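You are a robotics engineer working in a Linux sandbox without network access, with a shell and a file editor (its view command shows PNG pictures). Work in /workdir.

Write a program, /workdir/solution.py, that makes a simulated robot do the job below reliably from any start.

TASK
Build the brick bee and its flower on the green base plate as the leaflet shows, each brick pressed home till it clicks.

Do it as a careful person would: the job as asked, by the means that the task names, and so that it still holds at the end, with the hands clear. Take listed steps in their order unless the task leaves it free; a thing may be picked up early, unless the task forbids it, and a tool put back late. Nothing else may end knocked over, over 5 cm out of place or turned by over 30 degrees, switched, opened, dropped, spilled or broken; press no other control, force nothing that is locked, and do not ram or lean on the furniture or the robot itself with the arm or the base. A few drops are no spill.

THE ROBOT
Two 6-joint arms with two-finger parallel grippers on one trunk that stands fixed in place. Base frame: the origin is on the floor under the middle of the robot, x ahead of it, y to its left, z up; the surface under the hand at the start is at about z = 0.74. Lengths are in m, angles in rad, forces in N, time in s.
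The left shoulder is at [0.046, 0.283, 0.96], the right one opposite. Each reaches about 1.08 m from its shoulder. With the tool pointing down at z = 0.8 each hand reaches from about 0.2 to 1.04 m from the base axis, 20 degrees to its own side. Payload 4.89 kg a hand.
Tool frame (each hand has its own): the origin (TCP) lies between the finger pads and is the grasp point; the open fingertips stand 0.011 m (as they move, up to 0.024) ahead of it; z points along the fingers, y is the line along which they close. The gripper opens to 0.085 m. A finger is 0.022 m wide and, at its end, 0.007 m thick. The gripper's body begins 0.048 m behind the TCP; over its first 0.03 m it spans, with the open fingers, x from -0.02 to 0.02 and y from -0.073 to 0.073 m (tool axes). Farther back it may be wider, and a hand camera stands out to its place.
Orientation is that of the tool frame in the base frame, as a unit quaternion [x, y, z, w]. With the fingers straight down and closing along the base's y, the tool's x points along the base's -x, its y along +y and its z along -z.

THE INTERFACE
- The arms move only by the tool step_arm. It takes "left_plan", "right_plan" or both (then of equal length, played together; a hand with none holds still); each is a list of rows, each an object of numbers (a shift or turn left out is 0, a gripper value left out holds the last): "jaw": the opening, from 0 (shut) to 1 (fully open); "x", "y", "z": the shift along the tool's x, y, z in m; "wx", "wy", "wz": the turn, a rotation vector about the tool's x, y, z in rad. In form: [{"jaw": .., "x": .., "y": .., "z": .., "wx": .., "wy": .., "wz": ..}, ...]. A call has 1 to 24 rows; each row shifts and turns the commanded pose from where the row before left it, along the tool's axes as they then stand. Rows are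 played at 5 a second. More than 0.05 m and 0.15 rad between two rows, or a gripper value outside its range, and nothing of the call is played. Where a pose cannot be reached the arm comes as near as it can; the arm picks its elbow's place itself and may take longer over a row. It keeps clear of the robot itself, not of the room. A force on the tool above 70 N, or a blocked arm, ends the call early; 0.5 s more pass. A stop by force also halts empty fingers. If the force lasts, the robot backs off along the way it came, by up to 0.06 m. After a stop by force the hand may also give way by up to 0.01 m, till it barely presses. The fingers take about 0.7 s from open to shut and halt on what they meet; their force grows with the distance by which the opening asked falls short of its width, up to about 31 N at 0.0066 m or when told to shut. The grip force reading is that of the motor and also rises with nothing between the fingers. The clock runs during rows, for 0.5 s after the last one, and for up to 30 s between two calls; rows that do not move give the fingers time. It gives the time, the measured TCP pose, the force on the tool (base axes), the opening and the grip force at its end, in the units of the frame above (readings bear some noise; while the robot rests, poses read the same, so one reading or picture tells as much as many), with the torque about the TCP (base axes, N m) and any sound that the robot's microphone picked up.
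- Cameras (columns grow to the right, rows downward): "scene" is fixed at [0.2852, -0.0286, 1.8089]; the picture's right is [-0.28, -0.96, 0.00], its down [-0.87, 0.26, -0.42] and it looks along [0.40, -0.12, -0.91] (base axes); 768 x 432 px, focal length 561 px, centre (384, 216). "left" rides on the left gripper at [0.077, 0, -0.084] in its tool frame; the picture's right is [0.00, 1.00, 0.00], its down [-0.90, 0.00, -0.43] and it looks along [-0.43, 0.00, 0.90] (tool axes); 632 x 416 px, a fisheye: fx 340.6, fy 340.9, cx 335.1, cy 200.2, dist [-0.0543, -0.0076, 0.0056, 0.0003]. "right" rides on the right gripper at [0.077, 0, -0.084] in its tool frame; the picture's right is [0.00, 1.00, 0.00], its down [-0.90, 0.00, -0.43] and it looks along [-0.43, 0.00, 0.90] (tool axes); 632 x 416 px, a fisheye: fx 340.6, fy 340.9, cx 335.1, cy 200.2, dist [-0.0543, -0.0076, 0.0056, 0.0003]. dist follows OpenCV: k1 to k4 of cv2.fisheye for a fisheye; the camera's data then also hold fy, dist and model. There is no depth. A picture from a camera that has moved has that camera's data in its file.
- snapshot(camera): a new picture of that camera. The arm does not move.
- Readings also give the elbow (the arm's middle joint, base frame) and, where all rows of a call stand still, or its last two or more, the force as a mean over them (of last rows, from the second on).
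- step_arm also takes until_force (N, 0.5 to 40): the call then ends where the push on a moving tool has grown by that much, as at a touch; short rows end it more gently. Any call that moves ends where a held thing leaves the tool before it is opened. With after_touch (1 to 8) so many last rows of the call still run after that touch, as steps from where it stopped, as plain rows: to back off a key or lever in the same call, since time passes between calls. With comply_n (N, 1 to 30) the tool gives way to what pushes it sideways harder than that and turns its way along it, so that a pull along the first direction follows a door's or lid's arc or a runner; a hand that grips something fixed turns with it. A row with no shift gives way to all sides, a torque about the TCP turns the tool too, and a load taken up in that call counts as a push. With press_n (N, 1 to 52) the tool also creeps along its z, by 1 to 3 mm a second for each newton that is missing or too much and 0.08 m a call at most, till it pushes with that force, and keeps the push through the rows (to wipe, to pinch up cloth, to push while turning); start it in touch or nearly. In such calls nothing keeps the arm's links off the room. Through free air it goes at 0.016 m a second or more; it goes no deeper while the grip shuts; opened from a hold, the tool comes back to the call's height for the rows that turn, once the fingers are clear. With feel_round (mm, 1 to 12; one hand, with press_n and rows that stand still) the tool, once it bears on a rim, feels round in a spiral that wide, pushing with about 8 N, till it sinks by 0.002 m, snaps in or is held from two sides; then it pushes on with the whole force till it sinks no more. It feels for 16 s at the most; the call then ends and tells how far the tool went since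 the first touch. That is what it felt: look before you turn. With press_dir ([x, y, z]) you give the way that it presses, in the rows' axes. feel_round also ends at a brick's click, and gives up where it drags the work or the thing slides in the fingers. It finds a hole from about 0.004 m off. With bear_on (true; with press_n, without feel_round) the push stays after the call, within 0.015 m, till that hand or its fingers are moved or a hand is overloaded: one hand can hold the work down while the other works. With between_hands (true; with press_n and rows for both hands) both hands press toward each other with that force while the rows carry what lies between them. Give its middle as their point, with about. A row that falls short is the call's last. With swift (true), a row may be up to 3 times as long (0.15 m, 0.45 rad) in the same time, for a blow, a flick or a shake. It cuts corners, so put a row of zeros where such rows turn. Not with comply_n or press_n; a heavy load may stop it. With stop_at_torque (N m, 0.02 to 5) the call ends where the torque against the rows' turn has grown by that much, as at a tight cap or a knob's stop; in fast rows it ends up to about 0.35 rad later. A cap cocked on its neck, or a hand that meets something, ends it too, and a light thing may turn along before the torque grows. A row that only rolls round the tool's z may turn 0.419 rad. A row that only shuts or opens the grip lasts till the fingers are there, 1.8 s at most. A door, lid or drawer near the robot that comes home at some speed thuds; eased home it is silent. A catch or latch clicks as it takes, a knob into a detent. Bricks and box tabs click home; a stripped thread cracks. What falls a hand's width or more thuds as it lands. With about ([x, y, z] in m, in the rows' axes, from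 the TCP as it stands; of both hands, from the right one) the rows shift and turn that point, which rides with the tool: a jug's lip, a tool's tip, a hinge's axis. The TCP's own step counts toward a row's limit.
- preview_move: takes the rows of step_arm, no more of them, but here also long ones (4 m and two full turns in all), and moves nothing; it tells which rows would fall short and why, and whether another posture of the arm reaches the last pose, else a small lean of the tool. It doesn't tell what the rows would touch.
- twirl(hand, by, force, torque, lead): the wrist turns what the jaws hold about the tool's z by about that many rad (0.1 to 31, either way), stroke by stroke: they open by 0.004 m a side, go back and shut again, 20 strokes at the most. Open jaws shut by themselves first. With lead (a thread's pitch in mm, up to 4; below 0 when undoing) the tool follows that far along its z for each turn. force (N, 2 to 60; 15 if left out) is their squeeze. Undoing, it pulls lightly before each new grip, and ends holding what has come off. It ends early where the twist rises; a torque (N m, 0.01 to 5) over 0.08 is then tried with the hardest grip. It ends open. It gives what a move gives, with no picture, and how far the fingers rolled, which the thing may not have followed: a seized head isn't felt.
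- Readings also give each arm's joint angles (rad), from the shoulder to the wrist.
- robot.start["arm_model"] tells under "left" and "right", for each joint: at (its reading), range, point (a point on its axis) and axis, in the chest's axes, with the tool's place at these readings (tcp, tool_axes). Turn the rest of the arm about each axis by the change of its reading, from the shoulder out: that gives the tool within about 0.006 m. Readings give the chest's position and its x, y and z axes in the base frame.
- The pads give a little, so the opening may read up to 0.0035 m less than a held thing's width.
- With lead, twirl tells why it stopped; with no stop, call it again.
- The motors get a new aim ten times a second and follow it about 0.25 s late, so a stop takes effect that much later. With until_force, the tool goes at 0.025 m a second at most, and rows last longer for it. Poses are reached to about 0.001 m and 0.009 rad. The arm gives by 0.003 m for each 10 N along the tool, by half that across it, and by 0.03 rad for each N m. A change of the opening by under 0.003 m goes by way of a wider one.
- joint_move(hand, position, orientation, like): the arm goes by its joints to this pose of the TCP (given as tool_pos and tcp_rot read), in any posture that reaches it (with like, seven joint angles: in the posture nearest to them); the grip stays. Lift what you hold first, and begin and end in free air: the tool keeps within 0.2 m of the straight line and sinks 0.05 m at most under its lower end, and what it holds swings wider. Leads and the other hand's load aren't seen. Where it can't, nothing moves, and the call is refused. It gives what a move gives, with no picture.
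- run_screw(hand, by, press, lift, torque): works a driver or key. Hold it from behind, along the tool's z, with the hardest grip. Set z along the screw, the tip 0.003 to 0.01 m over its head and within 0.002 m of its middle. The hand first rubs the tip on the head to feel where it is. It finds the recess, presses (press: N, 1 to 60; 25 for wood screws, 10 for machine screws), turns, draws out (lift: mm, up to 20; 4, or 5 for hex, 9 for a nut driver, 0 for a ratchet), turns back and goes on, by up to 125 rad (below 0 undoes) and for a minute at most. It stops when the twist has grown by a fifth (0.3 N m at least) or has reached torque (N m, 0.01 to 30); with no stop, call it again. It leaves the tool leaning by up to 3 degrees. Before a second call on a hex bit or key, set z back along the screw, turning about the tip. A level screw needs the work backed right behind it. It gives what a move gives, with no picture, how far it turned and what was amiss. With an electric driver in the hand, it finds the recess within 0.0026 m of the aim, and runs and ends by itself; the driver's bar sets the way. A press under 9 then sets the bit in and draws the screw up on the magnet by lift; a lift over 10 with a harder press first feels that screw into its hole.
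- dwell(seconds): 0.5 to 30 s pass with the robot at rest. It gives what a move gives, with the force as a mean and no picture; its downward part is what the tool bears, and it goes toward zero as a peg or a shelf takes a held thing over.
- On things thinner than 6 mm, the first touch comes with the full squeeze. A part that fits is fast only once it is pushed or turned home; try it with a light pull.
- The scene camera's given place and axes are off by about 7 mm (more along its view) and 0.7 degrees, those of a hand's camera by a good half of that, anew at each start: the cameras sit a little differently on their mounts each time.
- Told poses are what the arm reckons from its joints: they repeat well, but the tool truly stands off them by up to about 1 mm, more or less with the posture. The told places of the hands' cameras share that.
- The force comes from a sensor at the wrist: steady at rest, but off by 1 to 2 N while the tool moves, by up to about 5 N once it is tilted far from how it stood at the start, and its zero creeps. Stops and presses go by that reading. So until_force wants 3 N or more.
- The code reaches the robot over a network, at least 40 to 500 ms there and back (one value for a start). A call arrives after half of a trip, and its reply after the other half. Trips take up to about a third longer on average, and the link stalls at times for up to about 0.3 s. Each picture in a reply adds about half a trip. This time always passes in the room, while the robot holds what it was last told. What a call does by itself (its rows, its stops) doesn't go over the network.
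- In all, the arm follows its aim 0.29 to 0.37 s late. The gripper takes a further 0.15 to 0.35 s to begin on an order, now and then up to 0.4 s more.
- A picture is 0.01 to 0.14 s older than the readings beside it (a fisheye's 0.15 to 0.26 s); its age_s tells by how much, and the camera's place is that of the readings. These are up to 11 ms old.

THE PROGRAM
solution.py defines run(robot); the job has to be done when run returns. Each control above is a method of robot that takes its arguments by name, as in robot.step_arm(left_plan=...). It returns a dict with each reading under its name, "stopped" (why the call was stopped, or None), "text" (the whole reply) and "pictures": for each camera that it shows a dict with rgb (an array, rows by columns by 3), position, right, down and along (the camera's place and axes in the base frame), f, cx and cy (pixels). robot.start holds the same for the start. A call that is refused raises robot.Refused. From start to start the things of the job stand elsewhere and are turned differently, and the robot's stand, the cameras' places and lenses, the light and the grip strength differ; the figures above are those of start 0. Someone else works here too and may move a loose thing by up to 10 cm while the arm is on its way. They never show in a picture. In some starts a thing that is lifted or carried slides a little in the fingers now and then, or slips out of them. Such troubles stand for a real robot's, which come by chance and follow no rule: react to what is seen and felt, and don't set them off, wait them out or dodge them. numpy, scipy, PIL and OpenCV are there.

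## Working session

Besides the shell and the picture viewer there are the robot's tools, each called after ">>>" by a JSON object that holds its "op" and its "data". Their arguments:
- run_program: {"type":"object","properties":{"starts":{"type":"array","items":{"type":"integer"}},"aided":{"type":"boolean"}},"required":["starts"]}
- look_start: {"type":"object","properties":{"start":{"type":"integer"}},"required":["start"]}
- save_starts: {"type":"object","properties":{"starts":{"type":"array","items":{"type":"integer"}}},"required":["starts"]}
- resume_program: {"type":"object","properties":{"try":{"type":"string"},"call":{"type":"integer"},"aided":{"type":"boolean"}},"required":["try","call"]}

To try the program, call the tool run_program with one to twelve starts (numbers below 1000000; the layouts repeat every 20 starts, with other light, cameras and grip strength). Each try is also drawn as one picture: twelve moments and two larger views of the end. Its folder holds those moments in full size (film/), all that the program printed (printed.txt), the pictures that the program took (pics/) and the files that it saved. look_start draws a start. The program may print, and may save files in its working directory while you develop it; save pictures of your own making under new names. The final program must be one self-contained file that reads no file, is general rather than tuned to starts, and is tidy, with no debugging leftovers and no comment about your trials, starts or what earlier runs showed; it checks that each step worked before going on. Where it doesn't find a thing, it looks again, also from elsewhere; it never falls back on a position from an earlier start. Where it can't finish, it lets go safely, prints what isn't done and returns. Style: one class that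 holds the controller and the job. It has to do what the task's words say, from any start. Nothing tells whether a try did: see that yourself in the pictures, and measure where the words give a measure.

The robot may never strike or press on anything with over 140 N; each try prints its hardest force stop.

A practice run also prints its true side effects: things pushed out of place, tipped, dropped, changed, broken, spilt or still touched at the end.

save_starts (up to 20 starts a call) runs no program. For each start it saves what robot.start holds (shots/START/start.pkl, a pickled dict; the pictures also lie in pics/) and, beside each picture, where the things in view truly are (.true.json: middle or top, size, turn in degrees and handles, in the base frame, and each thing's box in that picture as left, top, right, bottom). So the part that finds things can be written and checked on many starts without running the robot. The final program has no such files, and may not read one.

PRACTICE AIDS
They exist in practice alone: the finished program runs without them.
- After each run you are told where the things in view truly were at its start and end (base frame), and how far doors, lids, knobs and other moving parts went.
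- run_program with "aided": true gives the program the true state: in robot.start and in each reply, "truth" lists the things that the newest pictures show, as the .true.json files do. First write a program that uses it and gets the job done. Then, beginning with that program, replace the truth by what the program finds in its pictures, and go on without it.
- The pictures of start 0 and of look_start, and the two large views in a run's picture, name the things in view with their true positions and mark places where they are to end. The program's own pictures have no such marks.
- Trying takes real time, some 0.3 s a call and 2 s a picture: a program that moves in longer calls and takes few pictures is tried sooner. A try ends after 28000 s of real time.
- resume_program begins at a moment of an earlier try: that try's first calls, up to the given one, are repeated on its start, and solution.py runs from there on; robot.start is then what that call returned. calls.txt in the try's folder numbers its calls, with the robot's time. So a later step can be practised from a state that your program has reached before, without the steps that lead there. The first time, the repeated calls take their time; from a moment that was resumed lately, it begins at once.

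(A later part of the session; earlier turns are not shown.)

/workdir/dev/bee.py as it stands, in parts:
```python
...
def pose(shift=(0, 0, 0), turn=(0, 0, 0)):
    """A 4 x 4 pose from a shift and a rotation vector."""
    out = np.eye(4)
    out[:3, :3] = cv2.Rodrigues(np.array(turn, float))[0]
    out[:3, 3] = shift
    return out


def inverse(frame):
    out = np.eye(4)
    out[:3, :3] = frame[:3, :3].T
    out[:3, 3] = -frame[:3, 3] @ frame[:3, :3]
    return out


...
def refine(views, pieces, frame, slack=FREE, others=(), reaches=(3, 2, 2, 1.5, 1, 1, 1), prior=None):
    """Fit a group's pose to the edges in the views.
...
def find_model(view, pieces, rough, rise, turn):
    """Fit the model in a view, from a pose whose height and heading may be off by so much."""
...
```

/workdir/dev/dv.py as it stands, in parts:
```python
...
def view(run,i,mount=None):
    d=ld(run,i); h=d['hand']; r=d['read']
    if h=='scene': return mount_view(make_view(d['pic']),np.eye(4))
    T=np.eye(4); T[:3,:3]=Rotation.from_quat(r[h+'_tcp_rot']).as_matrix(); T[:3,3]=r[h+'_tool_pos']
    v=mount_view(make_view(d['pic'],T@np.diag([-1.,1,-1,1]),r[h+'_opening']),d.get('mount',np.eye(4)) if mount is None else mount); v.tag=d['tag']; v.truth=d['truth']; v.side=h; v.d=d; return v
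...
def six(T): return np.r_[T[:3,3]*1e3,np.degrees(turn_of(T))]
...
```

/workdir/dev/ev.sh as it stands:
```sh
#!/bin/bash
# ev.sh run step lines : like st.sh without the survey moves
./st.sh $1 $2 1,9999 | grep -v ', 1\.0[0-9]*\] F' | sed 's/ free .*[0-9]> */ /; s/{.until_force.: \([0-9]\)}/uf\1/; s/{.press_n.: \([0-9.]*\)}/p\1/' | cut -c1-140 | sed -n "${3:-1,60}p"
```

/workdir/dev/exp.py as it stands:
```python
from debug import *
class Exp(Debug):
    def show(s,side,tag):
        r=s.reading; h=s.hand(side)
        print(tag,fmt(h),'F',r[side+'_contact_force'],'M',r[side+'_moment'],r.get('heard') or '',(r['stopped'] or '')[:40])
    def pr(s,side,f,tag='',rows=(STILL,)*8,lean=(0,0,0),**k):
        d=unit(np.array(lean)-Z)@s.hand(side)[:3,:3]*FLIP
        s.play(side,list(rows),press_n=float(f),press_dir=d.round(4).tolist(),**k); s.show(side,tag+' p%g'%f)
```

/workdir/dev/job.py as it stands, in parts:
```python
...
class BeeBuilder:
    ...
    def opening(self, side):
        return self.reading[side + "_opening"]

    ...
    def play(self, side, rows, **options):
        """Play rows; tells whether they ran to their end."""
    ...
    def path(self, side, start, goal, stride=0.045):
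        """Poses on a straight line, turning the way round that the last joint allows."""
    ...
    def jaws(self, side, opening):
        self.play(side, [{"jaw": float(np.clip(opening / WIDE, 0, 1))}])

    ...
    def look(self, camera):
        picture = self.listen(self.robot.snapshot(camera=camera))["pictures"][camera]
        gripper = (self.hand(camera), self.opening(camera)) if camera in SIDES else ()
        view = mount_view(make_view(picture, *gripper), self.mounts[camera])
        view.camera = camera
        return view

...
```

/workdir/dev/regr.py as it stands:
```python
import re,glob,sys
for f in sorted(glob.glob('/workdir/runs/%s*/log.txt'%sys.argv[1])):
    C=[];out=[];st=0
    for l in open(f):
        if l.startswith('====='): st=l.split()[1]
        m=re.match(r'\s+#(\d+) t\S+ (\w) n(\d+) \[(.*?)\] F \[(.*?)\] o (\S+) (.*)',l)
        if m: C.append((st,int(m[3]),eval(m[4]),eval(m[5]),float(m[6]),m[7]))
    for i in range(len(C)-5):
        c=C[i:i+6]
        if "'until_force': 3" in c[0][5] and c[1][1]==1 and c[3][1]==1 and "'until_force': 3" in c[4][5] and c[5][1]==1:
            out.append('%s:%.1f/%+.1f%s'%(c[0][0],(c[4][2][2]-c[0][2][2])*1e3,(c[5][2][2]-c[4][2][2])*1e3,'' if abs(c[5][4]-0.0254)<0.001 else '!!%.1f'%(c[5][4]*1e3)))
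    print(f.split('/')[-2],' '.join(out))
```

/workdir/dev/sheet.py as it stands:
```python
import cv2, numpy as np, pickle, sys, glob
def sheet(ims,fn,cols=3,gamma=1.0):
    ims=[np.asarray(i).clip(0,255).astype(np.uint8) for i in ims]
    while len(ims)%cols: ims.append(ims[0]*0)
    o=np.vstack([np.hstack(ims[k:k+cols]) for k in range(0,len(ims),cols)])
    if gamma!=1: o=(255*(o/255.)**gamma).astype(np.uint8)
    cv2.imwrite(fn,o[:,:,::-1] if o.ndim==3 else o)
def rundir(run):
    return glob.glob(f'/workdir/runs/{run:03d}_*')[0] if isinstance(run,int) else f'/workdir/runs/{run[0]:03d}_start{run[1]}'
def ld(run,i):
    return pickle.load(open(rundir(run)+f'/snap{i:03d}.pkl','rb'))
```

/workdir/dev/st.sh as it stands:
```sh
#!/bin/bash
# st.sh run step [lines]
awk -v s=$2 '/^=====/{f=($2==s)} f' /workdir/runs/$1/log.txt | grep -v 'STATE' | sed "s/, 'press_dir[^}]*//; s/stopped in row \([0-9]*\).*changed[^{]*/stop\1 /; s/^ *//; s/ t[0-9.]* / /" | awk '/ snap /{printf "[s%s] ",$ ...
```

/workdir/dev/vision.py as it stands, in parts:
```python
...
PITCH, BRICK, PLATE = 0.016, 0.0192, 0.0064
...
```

View /tmp/a.png

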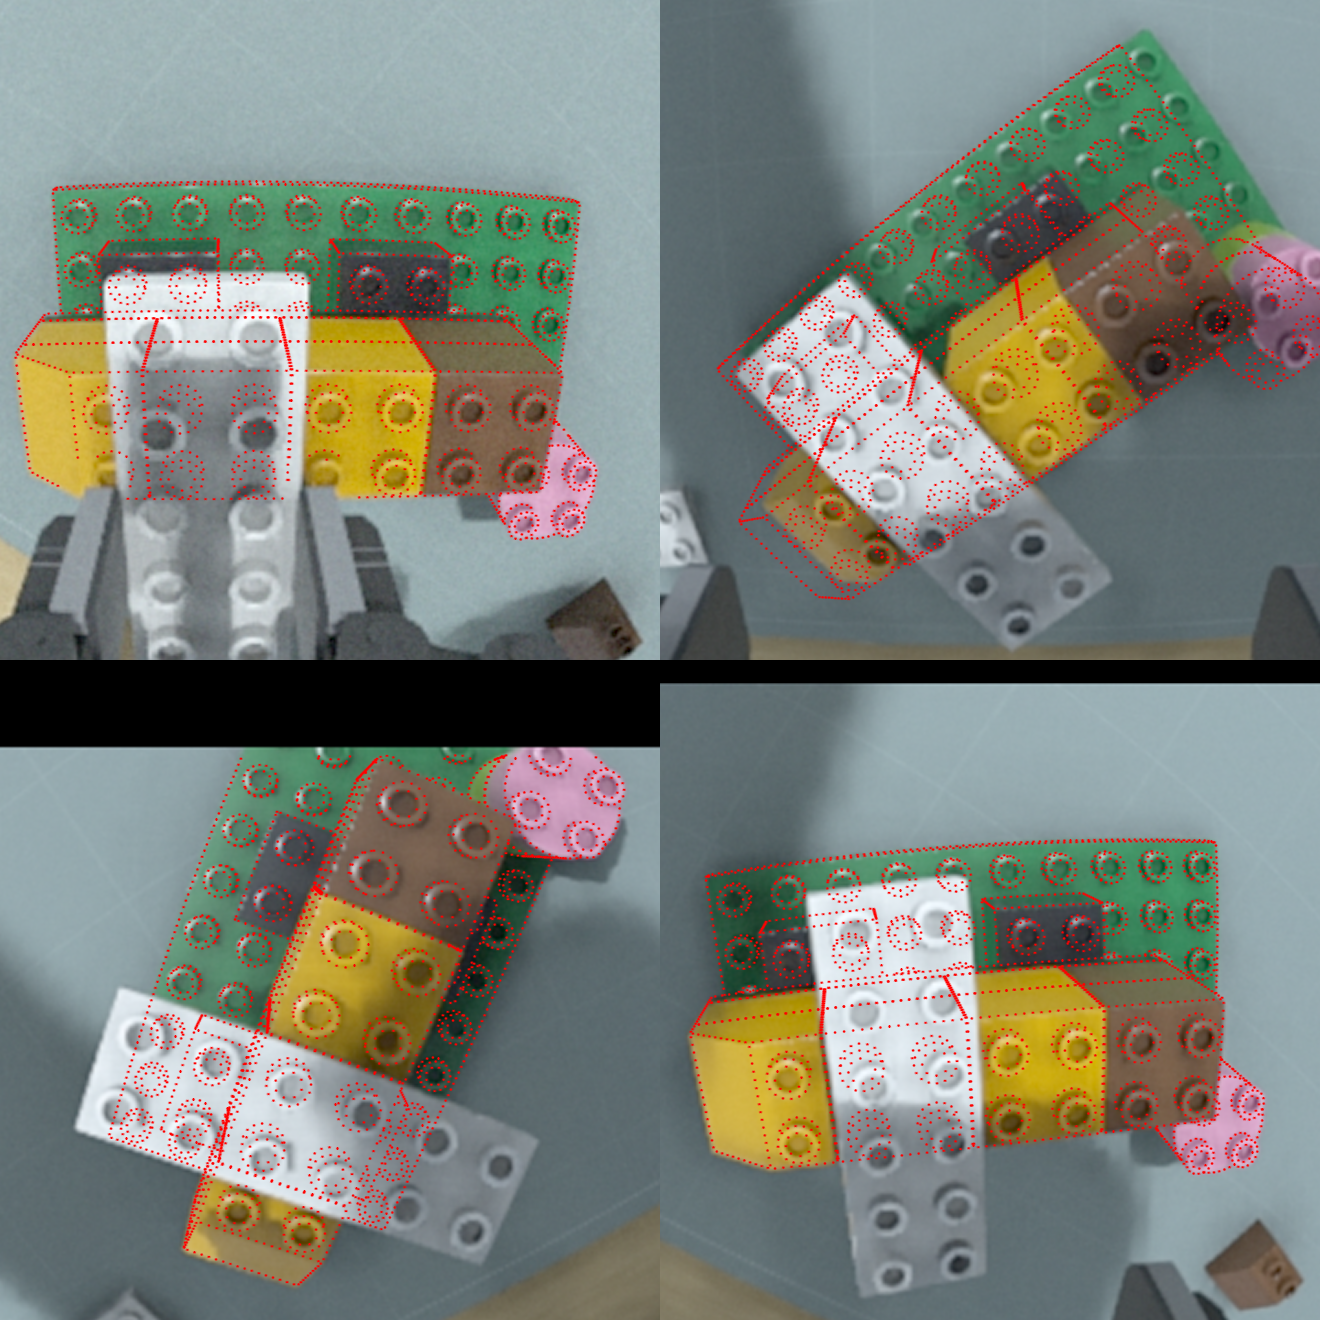

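```bash
cd /workdir/dev; sed -i 's/C=\[\];out=\[\]/C=[];out=[];st=0/' regr.py; python3 regr.py 021; python3 regr.py 023; sed -n '384,392p' ../runs/023_start111/calls.txt | cut -c1-260; grep -A1 '#390 ' ../runs/023_start111/log.txt | cut -c1-400
```

```text
021_start50 5:4.8/+0.9 14:4.5/+0.7 16:5.9/+0.9 17:4.2/+0.8
021_start62 5:5.8/+0.9 14:5.0/+0.5 15:6.0/+0.8 16:5.2/+0.5
021_start68 5:6.0/+0.7 14:4.6/+0.7 15:6.2/+0.5 16:5.9/+3.4!!8.8
021_start76 5:5.7/+0.5 14:5.4/+0.5 15:5.9/+0.5 16:6.0/+0.6
021_start81 5:5.6/+1.1 14:5.3/+0.5 15:5.7/+1.1 17:4.9/+0.5
021_start87 5:5.5/+0.5 14:6.0/+0.3 15:5.1/+0.9 16:5.5/+1.1 17:6.1/+0.5
023_start100 5:5.6/+0.3 14:5.6/+0.2 15:6.4/+0.4 17:6.6/+0.2
023_start102 5:5.5/+0.3 14:5.6/+0.2 15:6.5/+0.1 16:5.6/+0.3
023_start103 14:4.1/+0.3 15:6.4/+0.3 16:6.3/+0.3 17:5.3/+0.2
023_start104 5:5.8/+0.3 14:5.0/+0.2 15:6.1/+0.4 17:6.4/+0.2
023_start105 5:6.3/+0.2 14:4.9/+0.2 15:6.0/+0.2
023_start106 5:6.0/+0.2 14:5.3/+0.3 15:6.0/+0.2 17:5.9/+0.3
023_start109 5:6.3/+0.3 14:5.6/+0.2 15:2.9/+0.5 16:6.6/+0.2
023_start111 5:5.2/+0.2 14:6.7/+2.2!!0.0 14:6.7/+0.5
023_start112 5:6.1/+0.3 14:5.3/+0.1 15:5.3/+0.1
023_start113 14:4.8/+0.2 15:6.4/+0.3 16:6.4/+0.4
384 877.5 s step_arm
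385 879.5 s step_arm
386 881.6 s step_arm
387 883.4 s step_arm
388 885.1 s step_arm
389 886.9 s step_arm
390 889.0 s step_arm
391 890.8 s step_arm
392 892.7 s step_arm
   #390 t889.0 l n1 [0.767, -0.0719, 0.8568] F [1.3, 0.3, 0.7] o 0.0  stopped in row 1 (left hand): the held thing left the tool; the commanded pose is now the measured one {'heard': 'pop'}
WARN studs missed
```

```bash
cd /workdir/dev; cat > ../solution.py <<'E'
import sys; sys.path.insert(0,'/workdir/dev')
from exp import *
def run(robot):
    d=Exp(robot,'/workdir/runs/023_start111/state392.pkl')
    s='left'
    d.show(s,'start'); d.look(s)
    for w in (0.0235,0.020,0):
        d.jaws(s,w); d.show(s,'jaws %.4f -> %.4f %.1fN'%(w,d.opening(s),d.reading[s+'_gripper_force']))
        d.play(s,[STILL]*10); d.show(s,'  wait -> %.4f'%d.opening(s)); d.look(s)
E
ls ../runs/023_start111/state3*
```

```text
../runs/023_start111/state301.pkl
../runs/023_start111/state322.pkl
../runs/023_start111/state346.pkl
../runs/023_start111/state370.pkl
../runs/023_start111/state392.pkl
```

>>> {"op": "resume_program", "data": {"try": "023_start111", "call": 389}}

```text
start 111: the program ran to its end; ended at 906 s after 10 calls; force stops 0; side effects: bee is still touched; picture: runs/024_start111/film.png
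truly, at the start (base frame, m): green base plate middle [0.758, -0.049, 0.754], turned -51.0 degrees; black two-by-four brick middle [0.747, -0.276, 0.761], turned 73.0 degrees; black two-by-four brick middle [0.614, -0.013, 0.761], turned 136.0 degrees; light green round brick middle [0.611, -0.316, 0.761], turned -104.0 degrees; pink round brick middle [0.775, -0.372, 0.761], turned 27.0 degrees; black two-by-eight building plate middle [0.794, 0.299, 0.754], turned 107.0 degrees; yellow two-by-two brick middle [0.54, -0.266, 0.756], turned -109.0 degrees; black two-by-two brick middle [0.729, -0.445, 0.761], turned 139.0 degrees; yellow two-by-two brick middle [0.54, 0.028, 0.756], turned -50.0 degrees; brown two-by-two brick middle [0.543, -0.405, 0.757], turned 38.0 degrees; yellow two-by-two sloped brick middle [0.661, -0.488, 0.759], turned 53.0 degrees; black two-by-two brick middle [0.543, 0.244, 0.757], turned 108.0 degrees; yellow two-by-two brick middle [0.617, -0.123, 0.761], turned 139.0 degrees; brown two-by-two brick middle [0.617, 0.357, 0.761], turned -32.0 degrees; white two-by-six building plate middle [0.828, -0.206, 0.754], turned -81.0 degrees; white two-by-six building plate middle [0.665, 0.105, 0.754], turned -81.0 degrees
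truly, at the end (base frame, m): green base plate middle [0.741, -0.036, 0.754], turned -52.0 degrees; black two-by-four brick middle [0.77, -0.074, 0.767], turned 38.0 degrees; black two-by-four brick middle [0.731, -0.023, 0.767], turned -142.0 degrees; light green round brick middle [0.726, 0.034, 0.767], turned -142.0 degrees; pink round brick middle [0.726, 0.034, 0.786], turned -52.0 degrees; black two-by-eight building plate middle [0.751, -0.048, 0.78], turned 128.0 degrees; yellow two-by-two brick middle [0.741, -0.036, 0.793], turned -142.0 degrees; black two-by-two brick middle [0.76, -0.061, 0.793], turned 128.0 degrees; yellow two-by-two brick middle [0.741, -0.036, 0.812], turned -142.0 degrees; brown two-by-two brick middle [0.721, -0.011, 0.793], turned -52.0 degrees; yellow two-by-two sloped brick middle [0.78, -0.086, 0.812], turned -52.0 degrees; black two-by-two brick middle [0.76, -0.061, 0.812], turned 38.0 degrees; yellow two-by-two brick middle [0.78, -0.086, 0.793], turned 128.0 degrees; brown two-by-two brick middle [0.721, -0.011, 0.812], turned -52.0 degrees; white two-by-six building plate middle [0.828, -0.206, 0.754], turned -81.0 degrees; white two-by-six building plate middle [0.76, -0.06, 0.827], turned 38.0 degrees
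start <766.80 -71.20 854.60 | 0.4 0.0 38.5> F [-0.3, 0.9, 0.2] M [0.02, 0.04, -0.01]  stopped in row 4 (left hand): the force 
jaws 0.0235 -> 0.0240 0.8N <766.70 -71.20 855.10 | 0.4 0.0 38.5> F [0.1, 1.2, 1.1] M [0.05, 0.14, -0.01]  
  wait -> 0.0240 <766.80 -71.20 855.10 | 0.4 0.0 38.5> F [0.3, 1.5, 1.1] M [0.0, 0.13, 0.0]  
jaws 0.0200 -> 0.0204 0.4N <767.40 -72.30 855.20 | 0.3 -0.0 38.5> F [1.4, 1.0, -0.1] M [-0.08, 0.2, -0.01]  
  wait -> 0.0204 <767.50 -72.40 855.20 | 0.3 -0.0 38.5> F [1.1, 1.0, 0.2] M [-0.09, 0.18, -0.02]  
jaws 0.0000 -> 0.0000 32.2N <767.40 -72.60 856.20 | 0.3 -0.0 38.5> F [0.6, 0.5, 0.6] M [-0.07, 0.06, 0.0]  stopped in row 1 (left hand): the held t
  wait -> 0.0000 <767.50 -72.70 856.20 | 0.3 -0.0 38.5> F [0.5, 0.7, 0.3] M [-0.08, 0.06, 0.0]
```

```bash
cd /workdir/dev; python3 - <<'E'
from dv import *
ims=[]
P=[('2x6 plate',I)]
for i in range(4):
    v=view((24,111),i); d=v.d
    m=find_model(v,d['built'],d['base'],0,0.05)
    f0=m.pose@pose((-0.032,0,PLATE+3*BRICK+PLATE+0.003),np.pi/2*Z)
    f=max((refine([v],P,f0@pose((0,y,z),r*X),(0.003,0.003,0.003,0.2,0.2,0.1)) for r in (-0.2,-0.1,0,0.1,0.2) for y in (-0.002,0,0.002) for z in (-0.002,0.001)),key=lambda f:f.merit)
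    print(i,'%.2f'%m.quality,six(inverse(d['base'])@m.pose),'wing %.2f'%f.quality,six(inverse(f0)@f.pose),'in hand',six(inverse(v.hand)@f.pose))
    ims.append(cv2.resize(v.rgb[130:400,200:470],None,fx=2.6,fy=2.6,interpolation=cv2.INTER_CUBIC))
sheet(ims,'/tmp/a.png',cols=2)
E
```

```text
0 0.48 [ 2.08  0.8  -0.05  0.34  0.09  0.05] wing 0.68 [-0.36  0.06  0.18  4.13  0.65 -0.07] in hand [   0.48    1.79  -31.06    0.16   -7.07 -179.8 ]
1 0.49 [ 0.72  0.75 -0.05  0.31  0.08  0.09] wing 0.65 [-0.31  0.14  0.15  4.14  0.55 -0.2 ] in hand [  0.48   0.33 -31.59  -0.03   7.08 179.84]
2 0.49 [ 1.34  0.75 -0.07  0.29  0.03  0.07] wing 0.66 [-0.17 -0.06 -0.06  5.28  0.56 -0.  ] in hand [   0.51    2.52  -31.95    0.14   -8.62 -179.64]
3 0.53 [12.5  -0.8  -0.38  0.37  0.18 -0.14] wing 0.71 [-0.11 -0.31 -0.96  5.87  0.92  0.13] in hand [   2.14   14.34  -34.12    0.57   -9.76 -179.65]
```

View /tmp/a.png

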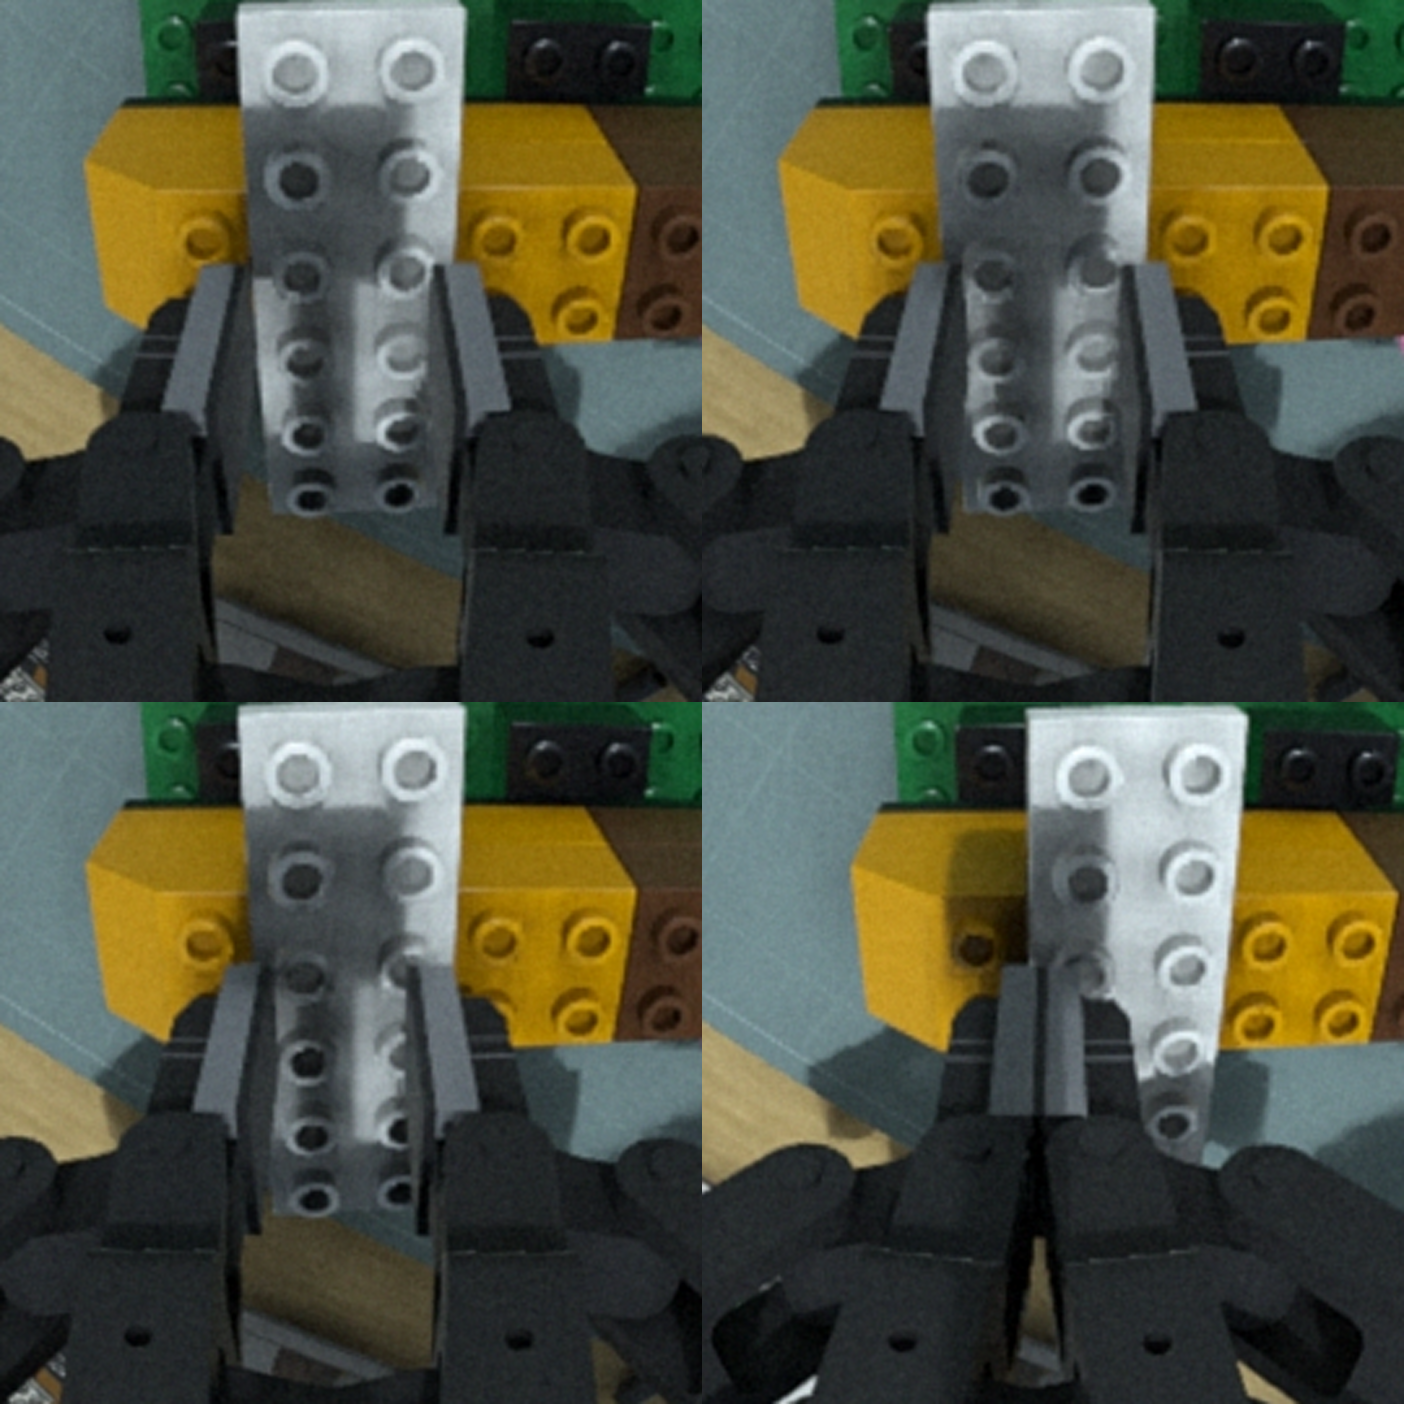

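```bash
cd /workdir/dev; ./ev.sh 023_start105 1 8,60 | grep -v '^\[s[0-9]*\] #'| cut -c1-125 | head -34; echo; ./ev.sh 023_start113 7 1,200 | grep -v '^#\|^\[s[0-9]*\] #' | cut -c1-125;  ./ev.sh 023_start113 8 1,400 | grep -v '^#\|^\[s[0-9]*\] #' | cut -c1-125
```

```text
#61 l n3 [0.7472, -0.0563, 0.7795] F [0.3, 0.6, 0.2] o 0.0387   
#62 l n1 [0.7472, -0.0563, 0.7795] F [0.2, 1.1, -0.1] o 0.0317   
#63 l n4 [0.7479, -0.0564, 0.815] F [0.9, 0.3, -0.8] o 0.0317   
[s26] held q 0.7121 <-0.17 -0.22 0.03 | 0.1 0.1 -0.1> 
#65 l n9 [0.5846, -0.0547, 0.8151] F [0.7, 0.3, -1.2] o 0.0  stopped in row 9 (left hand): the held thing left the tool; the 
SLIPPED <584.60 -54.70 815.10 | -0.3 -0.2 39.2>
TROUBLE
#66 l n3 [0.5849, -0.0545, 0.9402] F [-0.1, 0.7, 0.0] o 0.0   
[s40] base q 0.5104 <0.37 0.33 0.00 | -0.2 0.1 0.4>
#97 r n6 [0.6567, -0.0463, 0.8301] F [0.3, -0.6, -0.3] o 0.0851   
[s42] examine black [67.14 39.95] -> black 2x4 brick 0.5309 319.2 <641.36 -56.30 759.25 | -0.1 -0.3 19.8> tilt 0
#101 r n9 [0.6419, -0.0566, 0.8166] F [0.7, -0.7, -0.3] o 0.0385   
[s43] pick right True [11, 43, 0] tilt 0 0 q 0.518 moved <-0.35 -0.19 -0.24 | -0.0 0.1 -0.0>
#103 r n0 [0.6419, -0.0566, 0.8166] F [1.0, -0.7, -0.2] o 0.0385 {'seconds': 2}  
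#104 r n9 [0.6412, -0.0558, 0.7929] F [0.2, -0.4, -0.3] o 0.0385 uf6  
#105 r n3 [0.6414, -0.056, 0.7907] F [0.5, -0.5, -0.3] o 0.0385   
#106 r n1 [0.6414, -0.0559, 0.7908] F [0.5, -0.4, -0.1] o 0.0317   
#107 r n5 [0.6412, -0.056, 0.7988] F [0.4, -0.4, -0.8] o 0.0317   
#108 r n0 [0.6412, -0.056, 0.7987] F [0.7, -0.6, -0.6] o 0.0317 {'seconds': 2}  
load 0.4
#109 r n0 [0.6412, -0.0561, 0.7987] F [0.3, -0.8, -0.8] o 0.0317 {'seconds': 2}  
WARN sticks
#110 r n6 [0.6412, -0.056, 0.7907] F [0.5, -0.4, -0.5] o 0.0317 uf3 stop6 
#111 r n1 [0.6412, -0.056, 0.7907] F [0.4, -0.4, -0.3] o 0.0385   
#112 r n4 [0.6413, -0.056, 0.8173] F [0.5, -0.3, -0.8] o 0.0385   
TROUBLE
[s57] base q 0.5342 <0.12 0.10 -0.30 | -0.1 0.0 0.0>
#145 r n6 [0.6576, -0.0545, 0.8294] F [0.1, -0.4, -0.3] o 0.0851   
[s59] examine black [67.78 39.95] -> black 2x4 brick 0.5321 335.9 <641.29 -56.47 759.34 | -0.6 -0.4 19.8> tilt 1
#149 r n17 [0.6411, -0.0559, 0.8055] F [0.3, -0.5, -0.4] o 0.0713   
[s60] pick right False [0, 0, 0] tilt 0.01254 1 q 0.4639 moved <0.22 -0.11 -0.41 | 0.2 -0.1 0.4>
#151 r n0 [0.6411, -0.056, 0.8055] F [0.4, -0.6, -0.4] o 0.0713 {'seconds': 2}  
#152 r n9 [0.6413, -0.0571, 0.7814] F [0.3, -0.2, -0.3] o 0.0713 uf6  
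#153 r n3 [0.641, -0.056, 0.7792] F [0.7, -0.3, -0.2] o 0.0713   

===== 7 black 2x2 brick
[s60] examine black [34.00 34.00] -> black 2x2 plate 0.5724 203.8 <819.87 -247.16 748.46 | -0.3 0.0 -2.8> tilt 0
[s62] examine black [41.88 40.18] -> black 2x2 brick 0.6094 240.8 <828.56 -102.86 747.90 | 0.1 -0.3 82.4> tilt 0
[s63] pick right True [0, 0, 0] tilt 0 0 q 0.5886 moved <0.41 0.06 -0.20 | -0.1 0.0 -0.1>
[s64] held q 0.5809 <0.59 0.22 0.14 | -0.1 0.0 0.8> 
[s65] held q 0.3882 <-0.79 0.00 0.07 | -0.0 0.0 0.2> 
model q 0.5767 <-0.56 -0.72 0.09 | -0.0 0.0 -0.4>
[s66] held q 0.2312 <0.05 -0.08 0.05 | -0.0 -0.0 -0.1> 
set down 0 <768.59 -49.94 780.17 | 0.0 0.0 34.4>
TROUBLE
[s80] base q 0.5918 <1.44 0.67 -0.07 | 0.1 0.1 0.3>
[s82] examine black [44.16 40.83] -> black 2x2 brick 0.6984 273 <767.29 -49.70 748.34 | -0.3 -1.0 34.4> tilt 1
[s83] pick left True [0, 0, 0] tilt 0 0 q 0.6696 moved <0.36 0.26 -0.27 | -0.1 -0.4 -0.1>
[s84] held q 0.7386 <0.47 0.63 -0.09 | -0.0 -0.0 0.1> 
SLIPPED <777.90 54.80 843.60 | -0.2 0.1 73.7>
TROUBLE
[s98] base q 0.597 <-0.39 -0.01 0.29 | 0.1 0.1 -0.0>
[s100] examine black [44.16 40.83] -> yellow 2x2 brick 0.4845 141.3 <777.17 55.03 784.28 | 2.0 -0.3 -94.4> tilt 2
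[s102] examine black [44.43 40.18] -> black 2x2 brick 0.6629 257.5 <768.64 -30.90 748.82 | 0.1 -0.9 40.7> tilt 1
[s103] pick left True [0, 0, 0] tilt 0 0 q 0.6536 moved <0.22 0.33 -0.35 | 0.0 -0.3 0.9>
[s104] held q 0.6556 <0.26 0.64 -0.21 | -0.0 -0.1 0.1> 
[s105] held q 0.6122 <0.11 -0.32 0.12 | -0.0 0.0 -0.2> 
model q 0.6001 <0.18 0.05 -0.45 | -0.0 0.0 -0.0>
[s106] held q 0.4778 <0.33 -0.07 0.08 | -0.0 -0.0 -0.0> 
model q 0.6748 <0.15 0.05 0.14 | -0.0 -0.0 -0.0>
OFF <0.46 0.55 6.65 | 0.1 -0.1 0.3>
HOME <-0.23 0.77 -0.45 | -0.4 -0.2 0.1>
===== 8 yellow 2x2 brick
[s107] pick left True [17, 72, 0] tilt 0 2.5 q 0.7399 moved <-3.62 0.14 -0.09 | -0.1 0.2 -0.5>
load 1
WARN sticks
TROUBLE
[s121] base q 0.5905 <-1.20 0.88 0.05 | 0.2 0.1 -0.0>
[s123] examine yellow [44.16 40.83] -> yellow 2x2 brick 0.4282 115.1 <776.02 55.40 785.01 | 4.2 -0.2 176.1> tilt 4
[s124] pick left True [16, 71, 0] tilt 0 2.5 q 0.6326 moved <-4.35 -1.12 -0.09 | -0.1 0.6 -0.7>
WARN not gripped True 0.0251 0.0317 <0.43 0.22 -39.58 | 0.3 -0.2 0.1>
TROUBLE
[s138] base q 0.5852 <-0.16 0.26 -0.01 | 0.1 0.0 0.2>
[s140] examine yellow [44.16 40.83] -> yellow 2x2 brick 0.555 144.5 <781.02 48.65 797.73 | -7.0 -103.9 -8.2> tilt 104
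[s141] pick left False [108, 139, 0] tilt 1.117 1.7 q 0.2336 moved <15.37 5.91 -0.02 | 0.0 -0.0 -2.6>
TROUBLE
[s155] base q 0.5789 <0.26 -0.05 -0.10 | 0.1 0.0 -0.0>
[s157] examine yellow [44.16 40.83] -> yellow 2x2 brick 0.4305 129 <775.70 55.33 784.74 | 4.2 -0.6 86.1> tilt 4
[s158] pick left False [25, 116, 0] tilt 0.07393 1 q 0.6397 moved <-3.43 -0.92 -0.20 | 0.1 0.2 -0.5>
load 1.9
WARN sticks
TROUBLE
[s172] base q 0.5834 <0.33 0.03 -0.05 | 0.1 0.0 -0.1>
[s174] examine yellow [44.16 40.83] -> yellow 2x2 brick 0.4703 134 <775.78 55.38 784.43 | 3.8 -0.6 176.1> tilt 4
[s175] pick left False [25, 112, 0] tilt -0.6177 1.55 q 0.461 moved <-1.94 -7.05 -0.02 | -0.1 0.1 0.9>
TROUBLE
[s189] base q 0.5891 <-0.25 0.13 -0.19 | 0.1 0.1 -0.1>
[s191] examine yellow [44.16 40.83] -> yellow 2x2 plate 0.6426 165.5 <775.70 52.52 796.14 | 0.7 -1.0 84.6> tilt 1
[s193] examine yellow [38.22 35.74] -> yellow sloped brick 0.6773 218.7 <844.74 -180.78 748.60 | 0.3 -0.4 80.0> tilt 0
[s195] examine yellow [40.00 30.00] -> yellow 2x2 plate 0.6982 259.1 <792.11 458.86 747.95 | -28.1 -0.1 13.9> tilt 28
[s197] examine yellow [42.00 42.00] -> yellow 2x2 brick 0.7466 311.7 <919.65 129.78 748.90 | 0.0 -1.2 0.7> tilt 1
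[s198] pick left True [0, 0, 0] tilt 0 0 q 0.7458 moved <0.53 -0.05 -0.16 | 0.2 -0.2 -0.1>
[s199] held q 0.6854 <-0.23 0.62 0.02 | 0.0 0.0 0.3> 
[s200] held q 0.6853 <0.25 0.22 0.12 | -0.0 0.2 -0.3> 
model q 0.5646 <0.14 0.17 -0.19 | -0.0 0.0 -0.1>
[s201] held q 0.5758 <-0.26 -0.11 0.02 | -0.0 -0.0 0.2> 
model q 0.6134 <-0.09 -0.01 -0.06 | -0.0 0.0 -0.1>
OFF <0.11 0.48 6.71 | -0.0 -0.2 0.3>
HOME <0.15 0.44 -0.09 | -0.3 -0.3 0.3>
```

```bash
cd /workdir/dev; python3 - <<'E'
from dv import *
d=ld((23,105),26); print({k:v for k,v in d['read'].items() if 'force' in k or 'mean' in k})
E
nv(){ ./ev.sh $1 $2 1,600 | grep -v '^#\|^\[s[0-9]*\] #' | cut -c1-125; }; nv 023_start109 15 | head -24; nv 023_start109 16 | head -24; nv 023_start109 20 | head -12; echo; grep -n -B7 -A3 "passed its limit" ../runs/023_start104/log.txt | sed "s/, 'press_dir[^}]*//" | cut -c1-170
```

```text
{'left_contact_force': [0.9, 0.3, -0.8], 'left_mean force': [0.52, 0.7, -0.6], 'left_gripper_force': 35.4, 'right_contact_force': [0.3, -0.7, -0.1], 'right_mean force': [0.3, -0.62, -0.08], 'right_gripper_force': 0.0}
===== 15 white 2x6 plate
[s160] examine white [98.69 57.77] -> white 2x6 plate 0.7518 706.8 <659.49 -265.19 748.42 | -0.3 -0.4 73.7> tilt 1
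[s161] pick right True [0, 15, 0] tilt 0 2.5 q 0.7645 moved <-0.18 -0.04 -0.05 | -0.1 0.1 0.1>
[s162] held q 0.6919 <-0.12 -0.17 -0.38 | 0.0 -0.1 0.0> 
SLIPPED <649.80 -159.10 873.80 | -0.1 0.0 -9.1>
TROUBLE
[s176] base q 0.6026 <-0.93 1.06 -0.94 | 0.1 0.4 0.2>
[s178] examine white [71.86 34.90] -> white 2x6 plate 0.865 669.3 <648.15 -212.09 758.53 | 59.9 168.0 -107.0> tilt 178
[s179] pick right False [0, 0, 0] tilt 1.4 12.13 q 0.6451 moved <-0.03 -0.17 0.14 | -0.6 -0.2 -0.0>
[s180] held q 0.5231 <-0.95 0.38 -0.28 | -0.0 0.1 -0.5> 
set down 1.4 <662.75 -281.90 800.06 | 57.5 55.9 -45.8>
TROUBLE
[s194] base q 0.5788 <-0.01 0.09 -0.23 | 0.1 0.5 0.3>
[s196] examine white [95.38 34.44] -> white 2x6 plate 0.7397 688.4 <664.18 -284.26 748.31 | -0.0 -0.1 133.4> tilt 0
[s197] pick right True [0, 0, 0] tilt 0 0 q 0.7794 moved <-0.14 -0.11 0.04 | -0.0 0.1 -0.0>
[s198] held q 0.7121 <-0.31 0.26 0.25 | 0.1 0.1 0.2> 
[s199] held q 0.4722 <2.75 0.28 -0.37 | 0.0 -0.1 -0.0> SLID
model q 0.6066 <0.68 -0.12 -0.00 | 0.0 0.0 -0.2>
[s200] held q 0.7169 <-2.09 -0.05 -0.07 | 0.0 0.0 -0.3> 
model q 0.6221 <0.02 -0.02 -0.39 | 0.0 0.0 0.0>
OFF <-0.77 -0.14 6.33 | 0.0 -0.3 -0.3>
HOME <-0.29 -0.12 -0.07 | -0.2 -0.3 -0.3>
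===== 16 black 2x2 plate
[s202] examine black [35.09 33.30] -> black 2x2 plate 0.505 164.8 <408.34 -348.88 747.99 | 0.5 -22.6 64.4> tilt 23
[s203] pick right True [0, 1, 0] tilt 0 2.5 q 0.4981 moved <-0.02 -0.30 -0.09 | -0.1 -0.2 0.1>
WARN not gripped False 0.0289 0.0254 <-4.30 -2.71 -65.52 | 1.2 -5.4 -13.2>
TROUBLE
[s217] base q 0.6217 <-6.33 0.21 0.46 | 0.1 0.2 -0.6>
[s219] examine black [35.09 33.30] -> black 2x2 plate 0.4408 139.6 <407.51 -349.21 748.79 | -2.0 -20.8 153.7> tilt 21
[s220] pick right True [0, 0, 0] tilt 0 2.5 q 0.4789 moved <-0.04 0.12 -0.00 | -0.1 -0.4 1.4>
WARN not gripped False 0.0293 0.0254 <-2.28 2.97 -65.43 | -2.9 -2.4 6.2>
TROUBLE
[s234] base q 0.6156 <-0.41 -0.14 -0.14 | 0.1 0.4 -0.0>
[s236] examine black [35.09 32.41] -> black 2x2 plate 0.4917 158.7 <408.13 -348.73 748.34 | 1.2 -23.2 -25.5> tilt 23
[s237] pick right True [0, 0, 0] tilt 0 2.5 q 0.5366 moved <0.13 0.08 -0.13 | 0.0 -0.2 0.8>
WARN not gripped False 0.0293 0.0254 <-4.23 -3.22 -66.42 | 1.7 -5.9 -13.5>
TROUBLE
[s251] base q 0.6116 <0.36 -0.24 0.11 | 0.1 0.3 -0.0>
[s253] examine black [35.99 32.41] -> black 2x2 plate 0.4556 147 <407.94 -348.85 748.66 | 1.2 -22.5 64.8> tilt 23
[s254] pick right True [0, 0, 0] tilt 0 2.5 q 0.5125 moved <-0.36 -0.14 -0.16 | -0.1 0.1 0.2>
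WARN not gripped False 0.0293 0.0254 <-3.89 3.44 -65.23 | -3.3 -4.0 23.2>
TROUBLE
[s268] base q 0.6311 <0.11 0.16 -0.08 | 0.1 0.3 0.0>
[s270] examine black [35.09 33.30] -> black 2x2 plate 0.4673 152.2 <408.08 -349.11 748.15 | 0.3 -21.6 64.6> tilt 22
[s271] pick right False [0, 4, 0] tilt 0.7423 1.4 q 0.6236 moved <0.22 -0.02 -0.08 | -0.2 -0.0 -0.0>
[s272] held q 0.6354 <-0.23 0.11 -0.00 | 0.0 -0.0 -0.2> 
===== 20 black 1x1 round brick
[s294] examine black [22.00 16.00] -> black 1x1 round brick 0.6094 87.87 <410.45 329.89 747.80 | 1.4 -0.4 -0.0> tilt 1
[s295] pick left True [0, 0, 0] tilt 0 0 q 0.5485 moved <-0.62 0.18 -0.04 | 0.2 0.0 -0.0>
[s296] held q 0.3927 <-0.02 0.92 -0.00 | -0.0 -0.0 -0.0> 
[s297] held q 0.396 <-0.59 -1.00 0.02 | 0.0 -0.0 0.0> 
model q 0.5697 <-0.74 -0.64 0.30 | 0.0 0.0 -0.4>
[s298] held q 0.1916 <0.44 0.77 -0.04 | -0.0 0.0 -0.0> 
set down 0 <599.52 33.97 781.26 | 0.0 0.0 0.0>
TROUBLE
[s312] base q 0.5796 <-0.31 0.42 -0.14 | -0.0 0.3 0.2>
[s314] examine black [25.26 18.99] -> black 1x1 round brick 0.6149 87.98 <598.45 35.06 747.55 | -0.3 -1.2 -0.0> tilt 1
[s315] pick right True [0, 0, 0] tilt 0 0 q 0.5292 moved <-0.28 -0.56 -0.02 | -0.1 -0.0 0.1>

660-   #477 snap 134
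661-held q 0.7552 <0.18 -0.11 0.03 | -0.0 0.1 -0.1> free 0.7545 <0.08 -0.10 0.18 | 0.0 0.2 -0.1> 
662-model q 0.6743 <-0.21 0.34 0.20 | -0.0 -0.0 -0.0>
663-   #478 t975.9 r n3 [0.803, 0.0063, 0.8567] F [0.5, -0.4, -0.6] o 0.0253   
664-   #479 t977.5 r n3 [0.8038, 0.0065, 0.8568] F [0.8, -0.3, -0.7] o 0.0253   
665-OFF <-0.30 0.35 6.25 | 0.0 0.1 -0.1>
666-   #480 t979.1 r n6 [0.8036, 0.0065, 0.8538] F [0.7, -0.5, 0.3] o 0.0253 {'until_force': 3} stopped in row 4 (right hand): the force on the tool changed by as much as
667:   #481 t981.6 r n8 [0.8032, 0.0056, 0.8497] F [-1.7, -1.4, 2.2] o 0.0253 {'press_n': 29.3} stopped in row 8 (right hand): the force on the tool passed its limit at 7
668-   #482 t984.2 r n8 [0.8034, 0.0056, 0.8497] F [1.0, 0.2, -0.1] o 0.0253 {'press_n': 1.3}  {'stops so far': '1, the hardest at 70 N'}
669-HOME <0.44 -0.27 -0.84 | 0.3 -0.2 -0.1>
670-   #483 t986.2 r n1 [0.8036, 0.0058, 0.8498] F [1.6, 0.5, 0.7] o 0.0289   {'stops so far': '1, the hardest at 70 N'}
```

```bash
cd /workdir/dev; ./st.sh 023_start109 16 4,12 | cut -c1-220; grep -n "not gripped" -B4 ../runs/023_start109/log.txt | sed -n '7,11p' | cut -c1-240;  sed -n '667p;671,680p' ../runs/023_start104/log.txt | sed "s/, 'press_dir[^}]*//; s/'stops so far[^}]*//" | cut -c1-250;  nv(){ ./ev.sh $1 $2 1,600 | grep -v '^#\|^\[s[0-9]*\] #' | cut -c1-125; }; nv 023_start100 7 | head -16;  nv 023_start100 16 | head -44
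```

```text
[s202] examine black [35.09 33.30] -> black 2x2 plate 0.505 164.8 <408.34 -348.88 747.99 | 0.5 -22.6 64.4> tilt 23
#627 r n13 [0.3932, -0.3478, 0.8119] F [1.2, -0.6, 1.2] o 0.0289   {'right hand out of reach, approached as far as the arm can': "row 8 (row 8: the arm would meet the robot's body; short by 
[s203] pick right True [0, 1, 0] tilt 0 2.5 q 0.4981 moved <-0.02 -0.30 -0.09 | -0.1 -0.2 0.1>
#629 r n11 [0.3933, -0.3478, 0.8119] F [1.0, -0.5, 0.8] o 0.0289 {'until_force': 6}  {'right hand out of reach, approached as far as the arm can': "row 1 (row 1: the arm would meet the robot
WARN not gripped False 0.0289 0.0254 <-4.30 -2.71 -65.52 | 1.2 -5.4 -13.2>
#630 r n1 [0.3932, -0.3478, 0.8119] F [0.6, -0.1, 1.2] o 0.0328   
#631 r n4 [0.3933, -0.3478, 0.8119] F [0.4, 0.1, 1.4] o 0.0328   {'right hand out of reach, approached as far as the arm can': "row 1 (row 1: the arm would meet the robot's body; short by 0.
TROUBLE
#632 r n10 [0.4196, -0.6013, 1.0188] F [-0.3, -0.3, -0.2] o 0.0328   
882-   #668 t1174.2 r n10 [0.3913, -0.3466, 0.8123] F [0.7, -0.9, 0.6] o 0.0293   {'right hand out of reach, approached as far as the arm can': "row 6 (row 6: the arm would meet the robot's body; short by 0.004 m and 0.105 rad)"}
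883-   #669 snap 220
884-pick right True [0, 0, 0] tilt 0 2.5 q 0.4789 moved <-0.04 0.12 -0.00 | -0.1 -0.4 1.4>
885-   #670 t1175.3 r n11 [0.3914, -0.3467, 0.8123] F [0.6, -1.3, 0.5] o 0.0293 {'until_force': 6}  {'right hand out of reach, approached as far as the arm can': "row 1 (row 1: the arm would meet the robot's body; short by 0.004 m and 0.035
886:WARN not gripped False 0.0293 0.0254 <-2.28 2.97 -65.43 | -2.9 -2.4 6.2>
   #481 t981.6 r n8 [0.8032, 0.0056, 0.8497] F [-1.7, -1.4, 2.2] o 0.0253 {'press_n': 29.3} stopped in row 8 (right hand): the force on the tool passed its limit at 70 N (the readings are from after the {'heard': 'click', }
   #484 t988.0 r n4 [0.8036, 0.006, 0.8754] F [0.8, 0.2, -0.8] o 0.0289   {}
===== 16 black 2x2 plate
STATE 484 cpu 87.87
   #485 t991.2 r n11 [0.5848, -0.2119, 0.7939] F [1.0, -0.1, -0.5] o 0.0289   {}
   #486 snap 135
pick right True [14, 26, 0] tilt 0 2.5 q 0.6186 moved <-1.71 0.51 -0.06 | -0.0 -0.1 0.1>
   #487 t994.5 r n9 [0.5874, -0.2131, 0.7707] F [0.8, -0.4, -0.5] o 0.0289 {'until_force': 6}  {}
   #488 t996.1 r n3 [0.5876, -0.2129, 0.7698] F [0.1, -0.2, 2.6] o 0.0289   {}
   #489 t997.7 r n3 [0.5873, -0.2132, 0.7694] F [0.4, -0.2, 4.1] o 0.0293   {}
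   #490 t999.3 r n3 [0.5873, -0.2135, 0.7692] F [1.5, -0.4, 5.9] o 0.0296   {}
===== 7 black 2x2 brick
[s64] examine black [42.00 42.00] -> black 2x2 brick 0.6102 240.8 <894.46 -105.53 748.60 | 0.5 -0.6 83.4> tilt 1
[s65] pick right True [0, 0, 0] tilt 0 0 q 0.5296 moved <-0.23 -0.01 -0.12 | 0.1 0.0 -0.0>
[s66] held q 0.6052 <-0.60 -0.50 0.00 | 0.0 -0.0 0.3> 
[s67] held q 0.2184 <-0.66 -0.01 0.02 | 0.0 0.0 0.3> 
set down 0 <711.02 159.49 780.76 | 0.0 0.0 0.0>
TROUBLE
[s81] base q 0.5884 <-0.34 -0.04 -0.21 | -0.2 -0.1 -0.1>
[s83] examine black [46.00 40.00] -> black 2x2 brick 0.6818 278.6 <710.72 160.38 748.66 | 0.7 -0.5 0.7> tilt 1
[s84] pick right True [0, 0, 0] tilt 0 0 q 0.6321 moved <-0.43 -0.06 -0.12 | 0.1 0.1 -0.3>
[s85] held q 0.5233 <-0.16 -0.54 -0.08 | 0.0 -0.0 0.6> 
[s86] held q 0.2389 <-0.74 -0.34 0.04 | 0.0 0.0 0.5> 
set down 0 <711.78 159.49 780.34 | 0.0 0.0 0.0>
TROUBLE
[s100] base q 0.5837 <-0.11 -0.08 -0.22 | -0.2 -0.1 0.1>
[s102] examine black [44.74 44.09] -> black 2x2 brick 0.5359 193.7 <651.72 -502.45 748.97 | 0.1 0.0 -16.7> tilt 0
===== 16 black 2x2 plate
[s164] examine black [22.00 20.00] -> black 1x1 round brick 0.6163 88.7 <709.76 62.49 747.98 | 0.7 -1.1 -0.0> tilt 1
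[s166] examine black [37.71 21.27] -> None 2x2 plate 0.7126 240.6 <599.70 -465.06 767.85 | 0.6 63.9 -179.0> tilt 64
WARN junk
[s168] examine black [22.00 18.00] -> black 2x2 plate 0.586 136.2 <606.48 -8.16 753.99 | -0.6 -114.2 -3.3> tilt 114
[s169] pick right False [91, 138, 0] tilt 1.256 8.365 q 0.332 moved <0.92 -1.43 0.01 | 0.0 -0.1 -0.1>
WARN not gripped False 0.0392 0.0317 <4.18 0.47 -26.06 | 0.5 -114.1 0.3>
TROUBLE
[s183] base q 0.6733 <-1.30 -0.58 0.16 | -0.1 0.2 -0.0>
[s185] examine black [22.00 18.00] -> black 2x2 plate 0.576 142.9 <600.54 14.90 768.20 | -0.6 -114.6 3.8> tilt 115
[s186] pick right False [0, 0, 0] tilt 1.147 3.239 q 0.1252 moved <8.66 18.41 -0.07 | 0.0 0.1 1.3>
TROUBLE
[s200] base q 0.6683 <0.28 -0.03 0.28 | -0.1 0.1 0.0>
[s202] examine black [22.00 18.00] -> black 2x2 plate 0.6202 160.9 <600.82 -3.56 766.88 | -0.1 -114.6 -0.5> tilt 115
[s203] pick right False [62, 107, 0] tilt 1.147 3.239 q 0.06775 moved <3.72 -4.74 -0.09 | -0.0 0.1 0.2>
TROUBLE
[s217] base q 0.6747 <-0.30 0.01 0.27 | -0.1 0.2 0.1>
[s219] examine black [22.00 18.00] -> black 2x2 plate 0.5641 139.4 <601.31 34.90 765.56 | 0.5 -114.9 -2.7> tilt 115
[s220] pick right False [0, 0, 0] tilt 1.152 3.243 q 0.07439 moved <-12.21 -2.06 0.03 | -0.0 -0.0 -0.4>
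TROUBLE
[s234] base q 0.681 <0.02 -0.03 0.07 | -0.1 0.2 -0.0>
[s236] examine black [22.00 18.00] -> black 2x2 plate 0.4402 110 <591.95 10.14 760.06 | 0.7 65.5 -179.8> tilt 66
WARN junk
[s238] examine black [67.00 25.28] -> green 2x2 plate 0.4477 95.27 <847.81 -72.70 735.87 | -15.1 -63.7 -8.8> tilt 65
WARN junk
[s240] examine black [34.01 25.28] -> green 2x2 plate 0.4585 114.1 <834.73 -125.01 740.62 | -17.0 -62.4 -11.2> tilt 65
WARN junk
[s242] examine black [35.57 21.88] -> green 2x2 plate 0.2815 54.64 <855.96 -59.64 764.77 | -81.5 28.4 -123.1> tilt 86
WARN junk
[s244] examine black [22.71 13.51] -> black 2x2 plate 0.4801 159 <595.27 -419.24 744.90 | 0.4 -15.3 -100.5> tilt 15
[s245] pick right True [0, 0, 0] tilt 0 2.5 q 0.4236 moved <0.33 0.04 -0.09 | -0.1 0.1 -0.5>
[s246] held q 0.419 <-0.38 -0.22 -0.16 | 0.0 -0.0 0.4> 
[s247] held q 0.3878 <-0.58 0.27 -0.12 | -0.0 -0.0 -0.0> 
model q 0.6213 <0.46 0.62 0.07 | 0.0 0.0 -0.0>
[s248] held q 0.3693 <-0.41 -0.14 -0.02 | 0.0 0.0 0.3> 
model q 0.6622 <-0.24 -0.23 0.30 | 0.0 -0.0 0.0>
OFF <0.18 0.20 6.84 | 0.0 0.2 0.1>
HOME <-0.26 0.14 -1.26 | 0.1 0.2 0.2>
```

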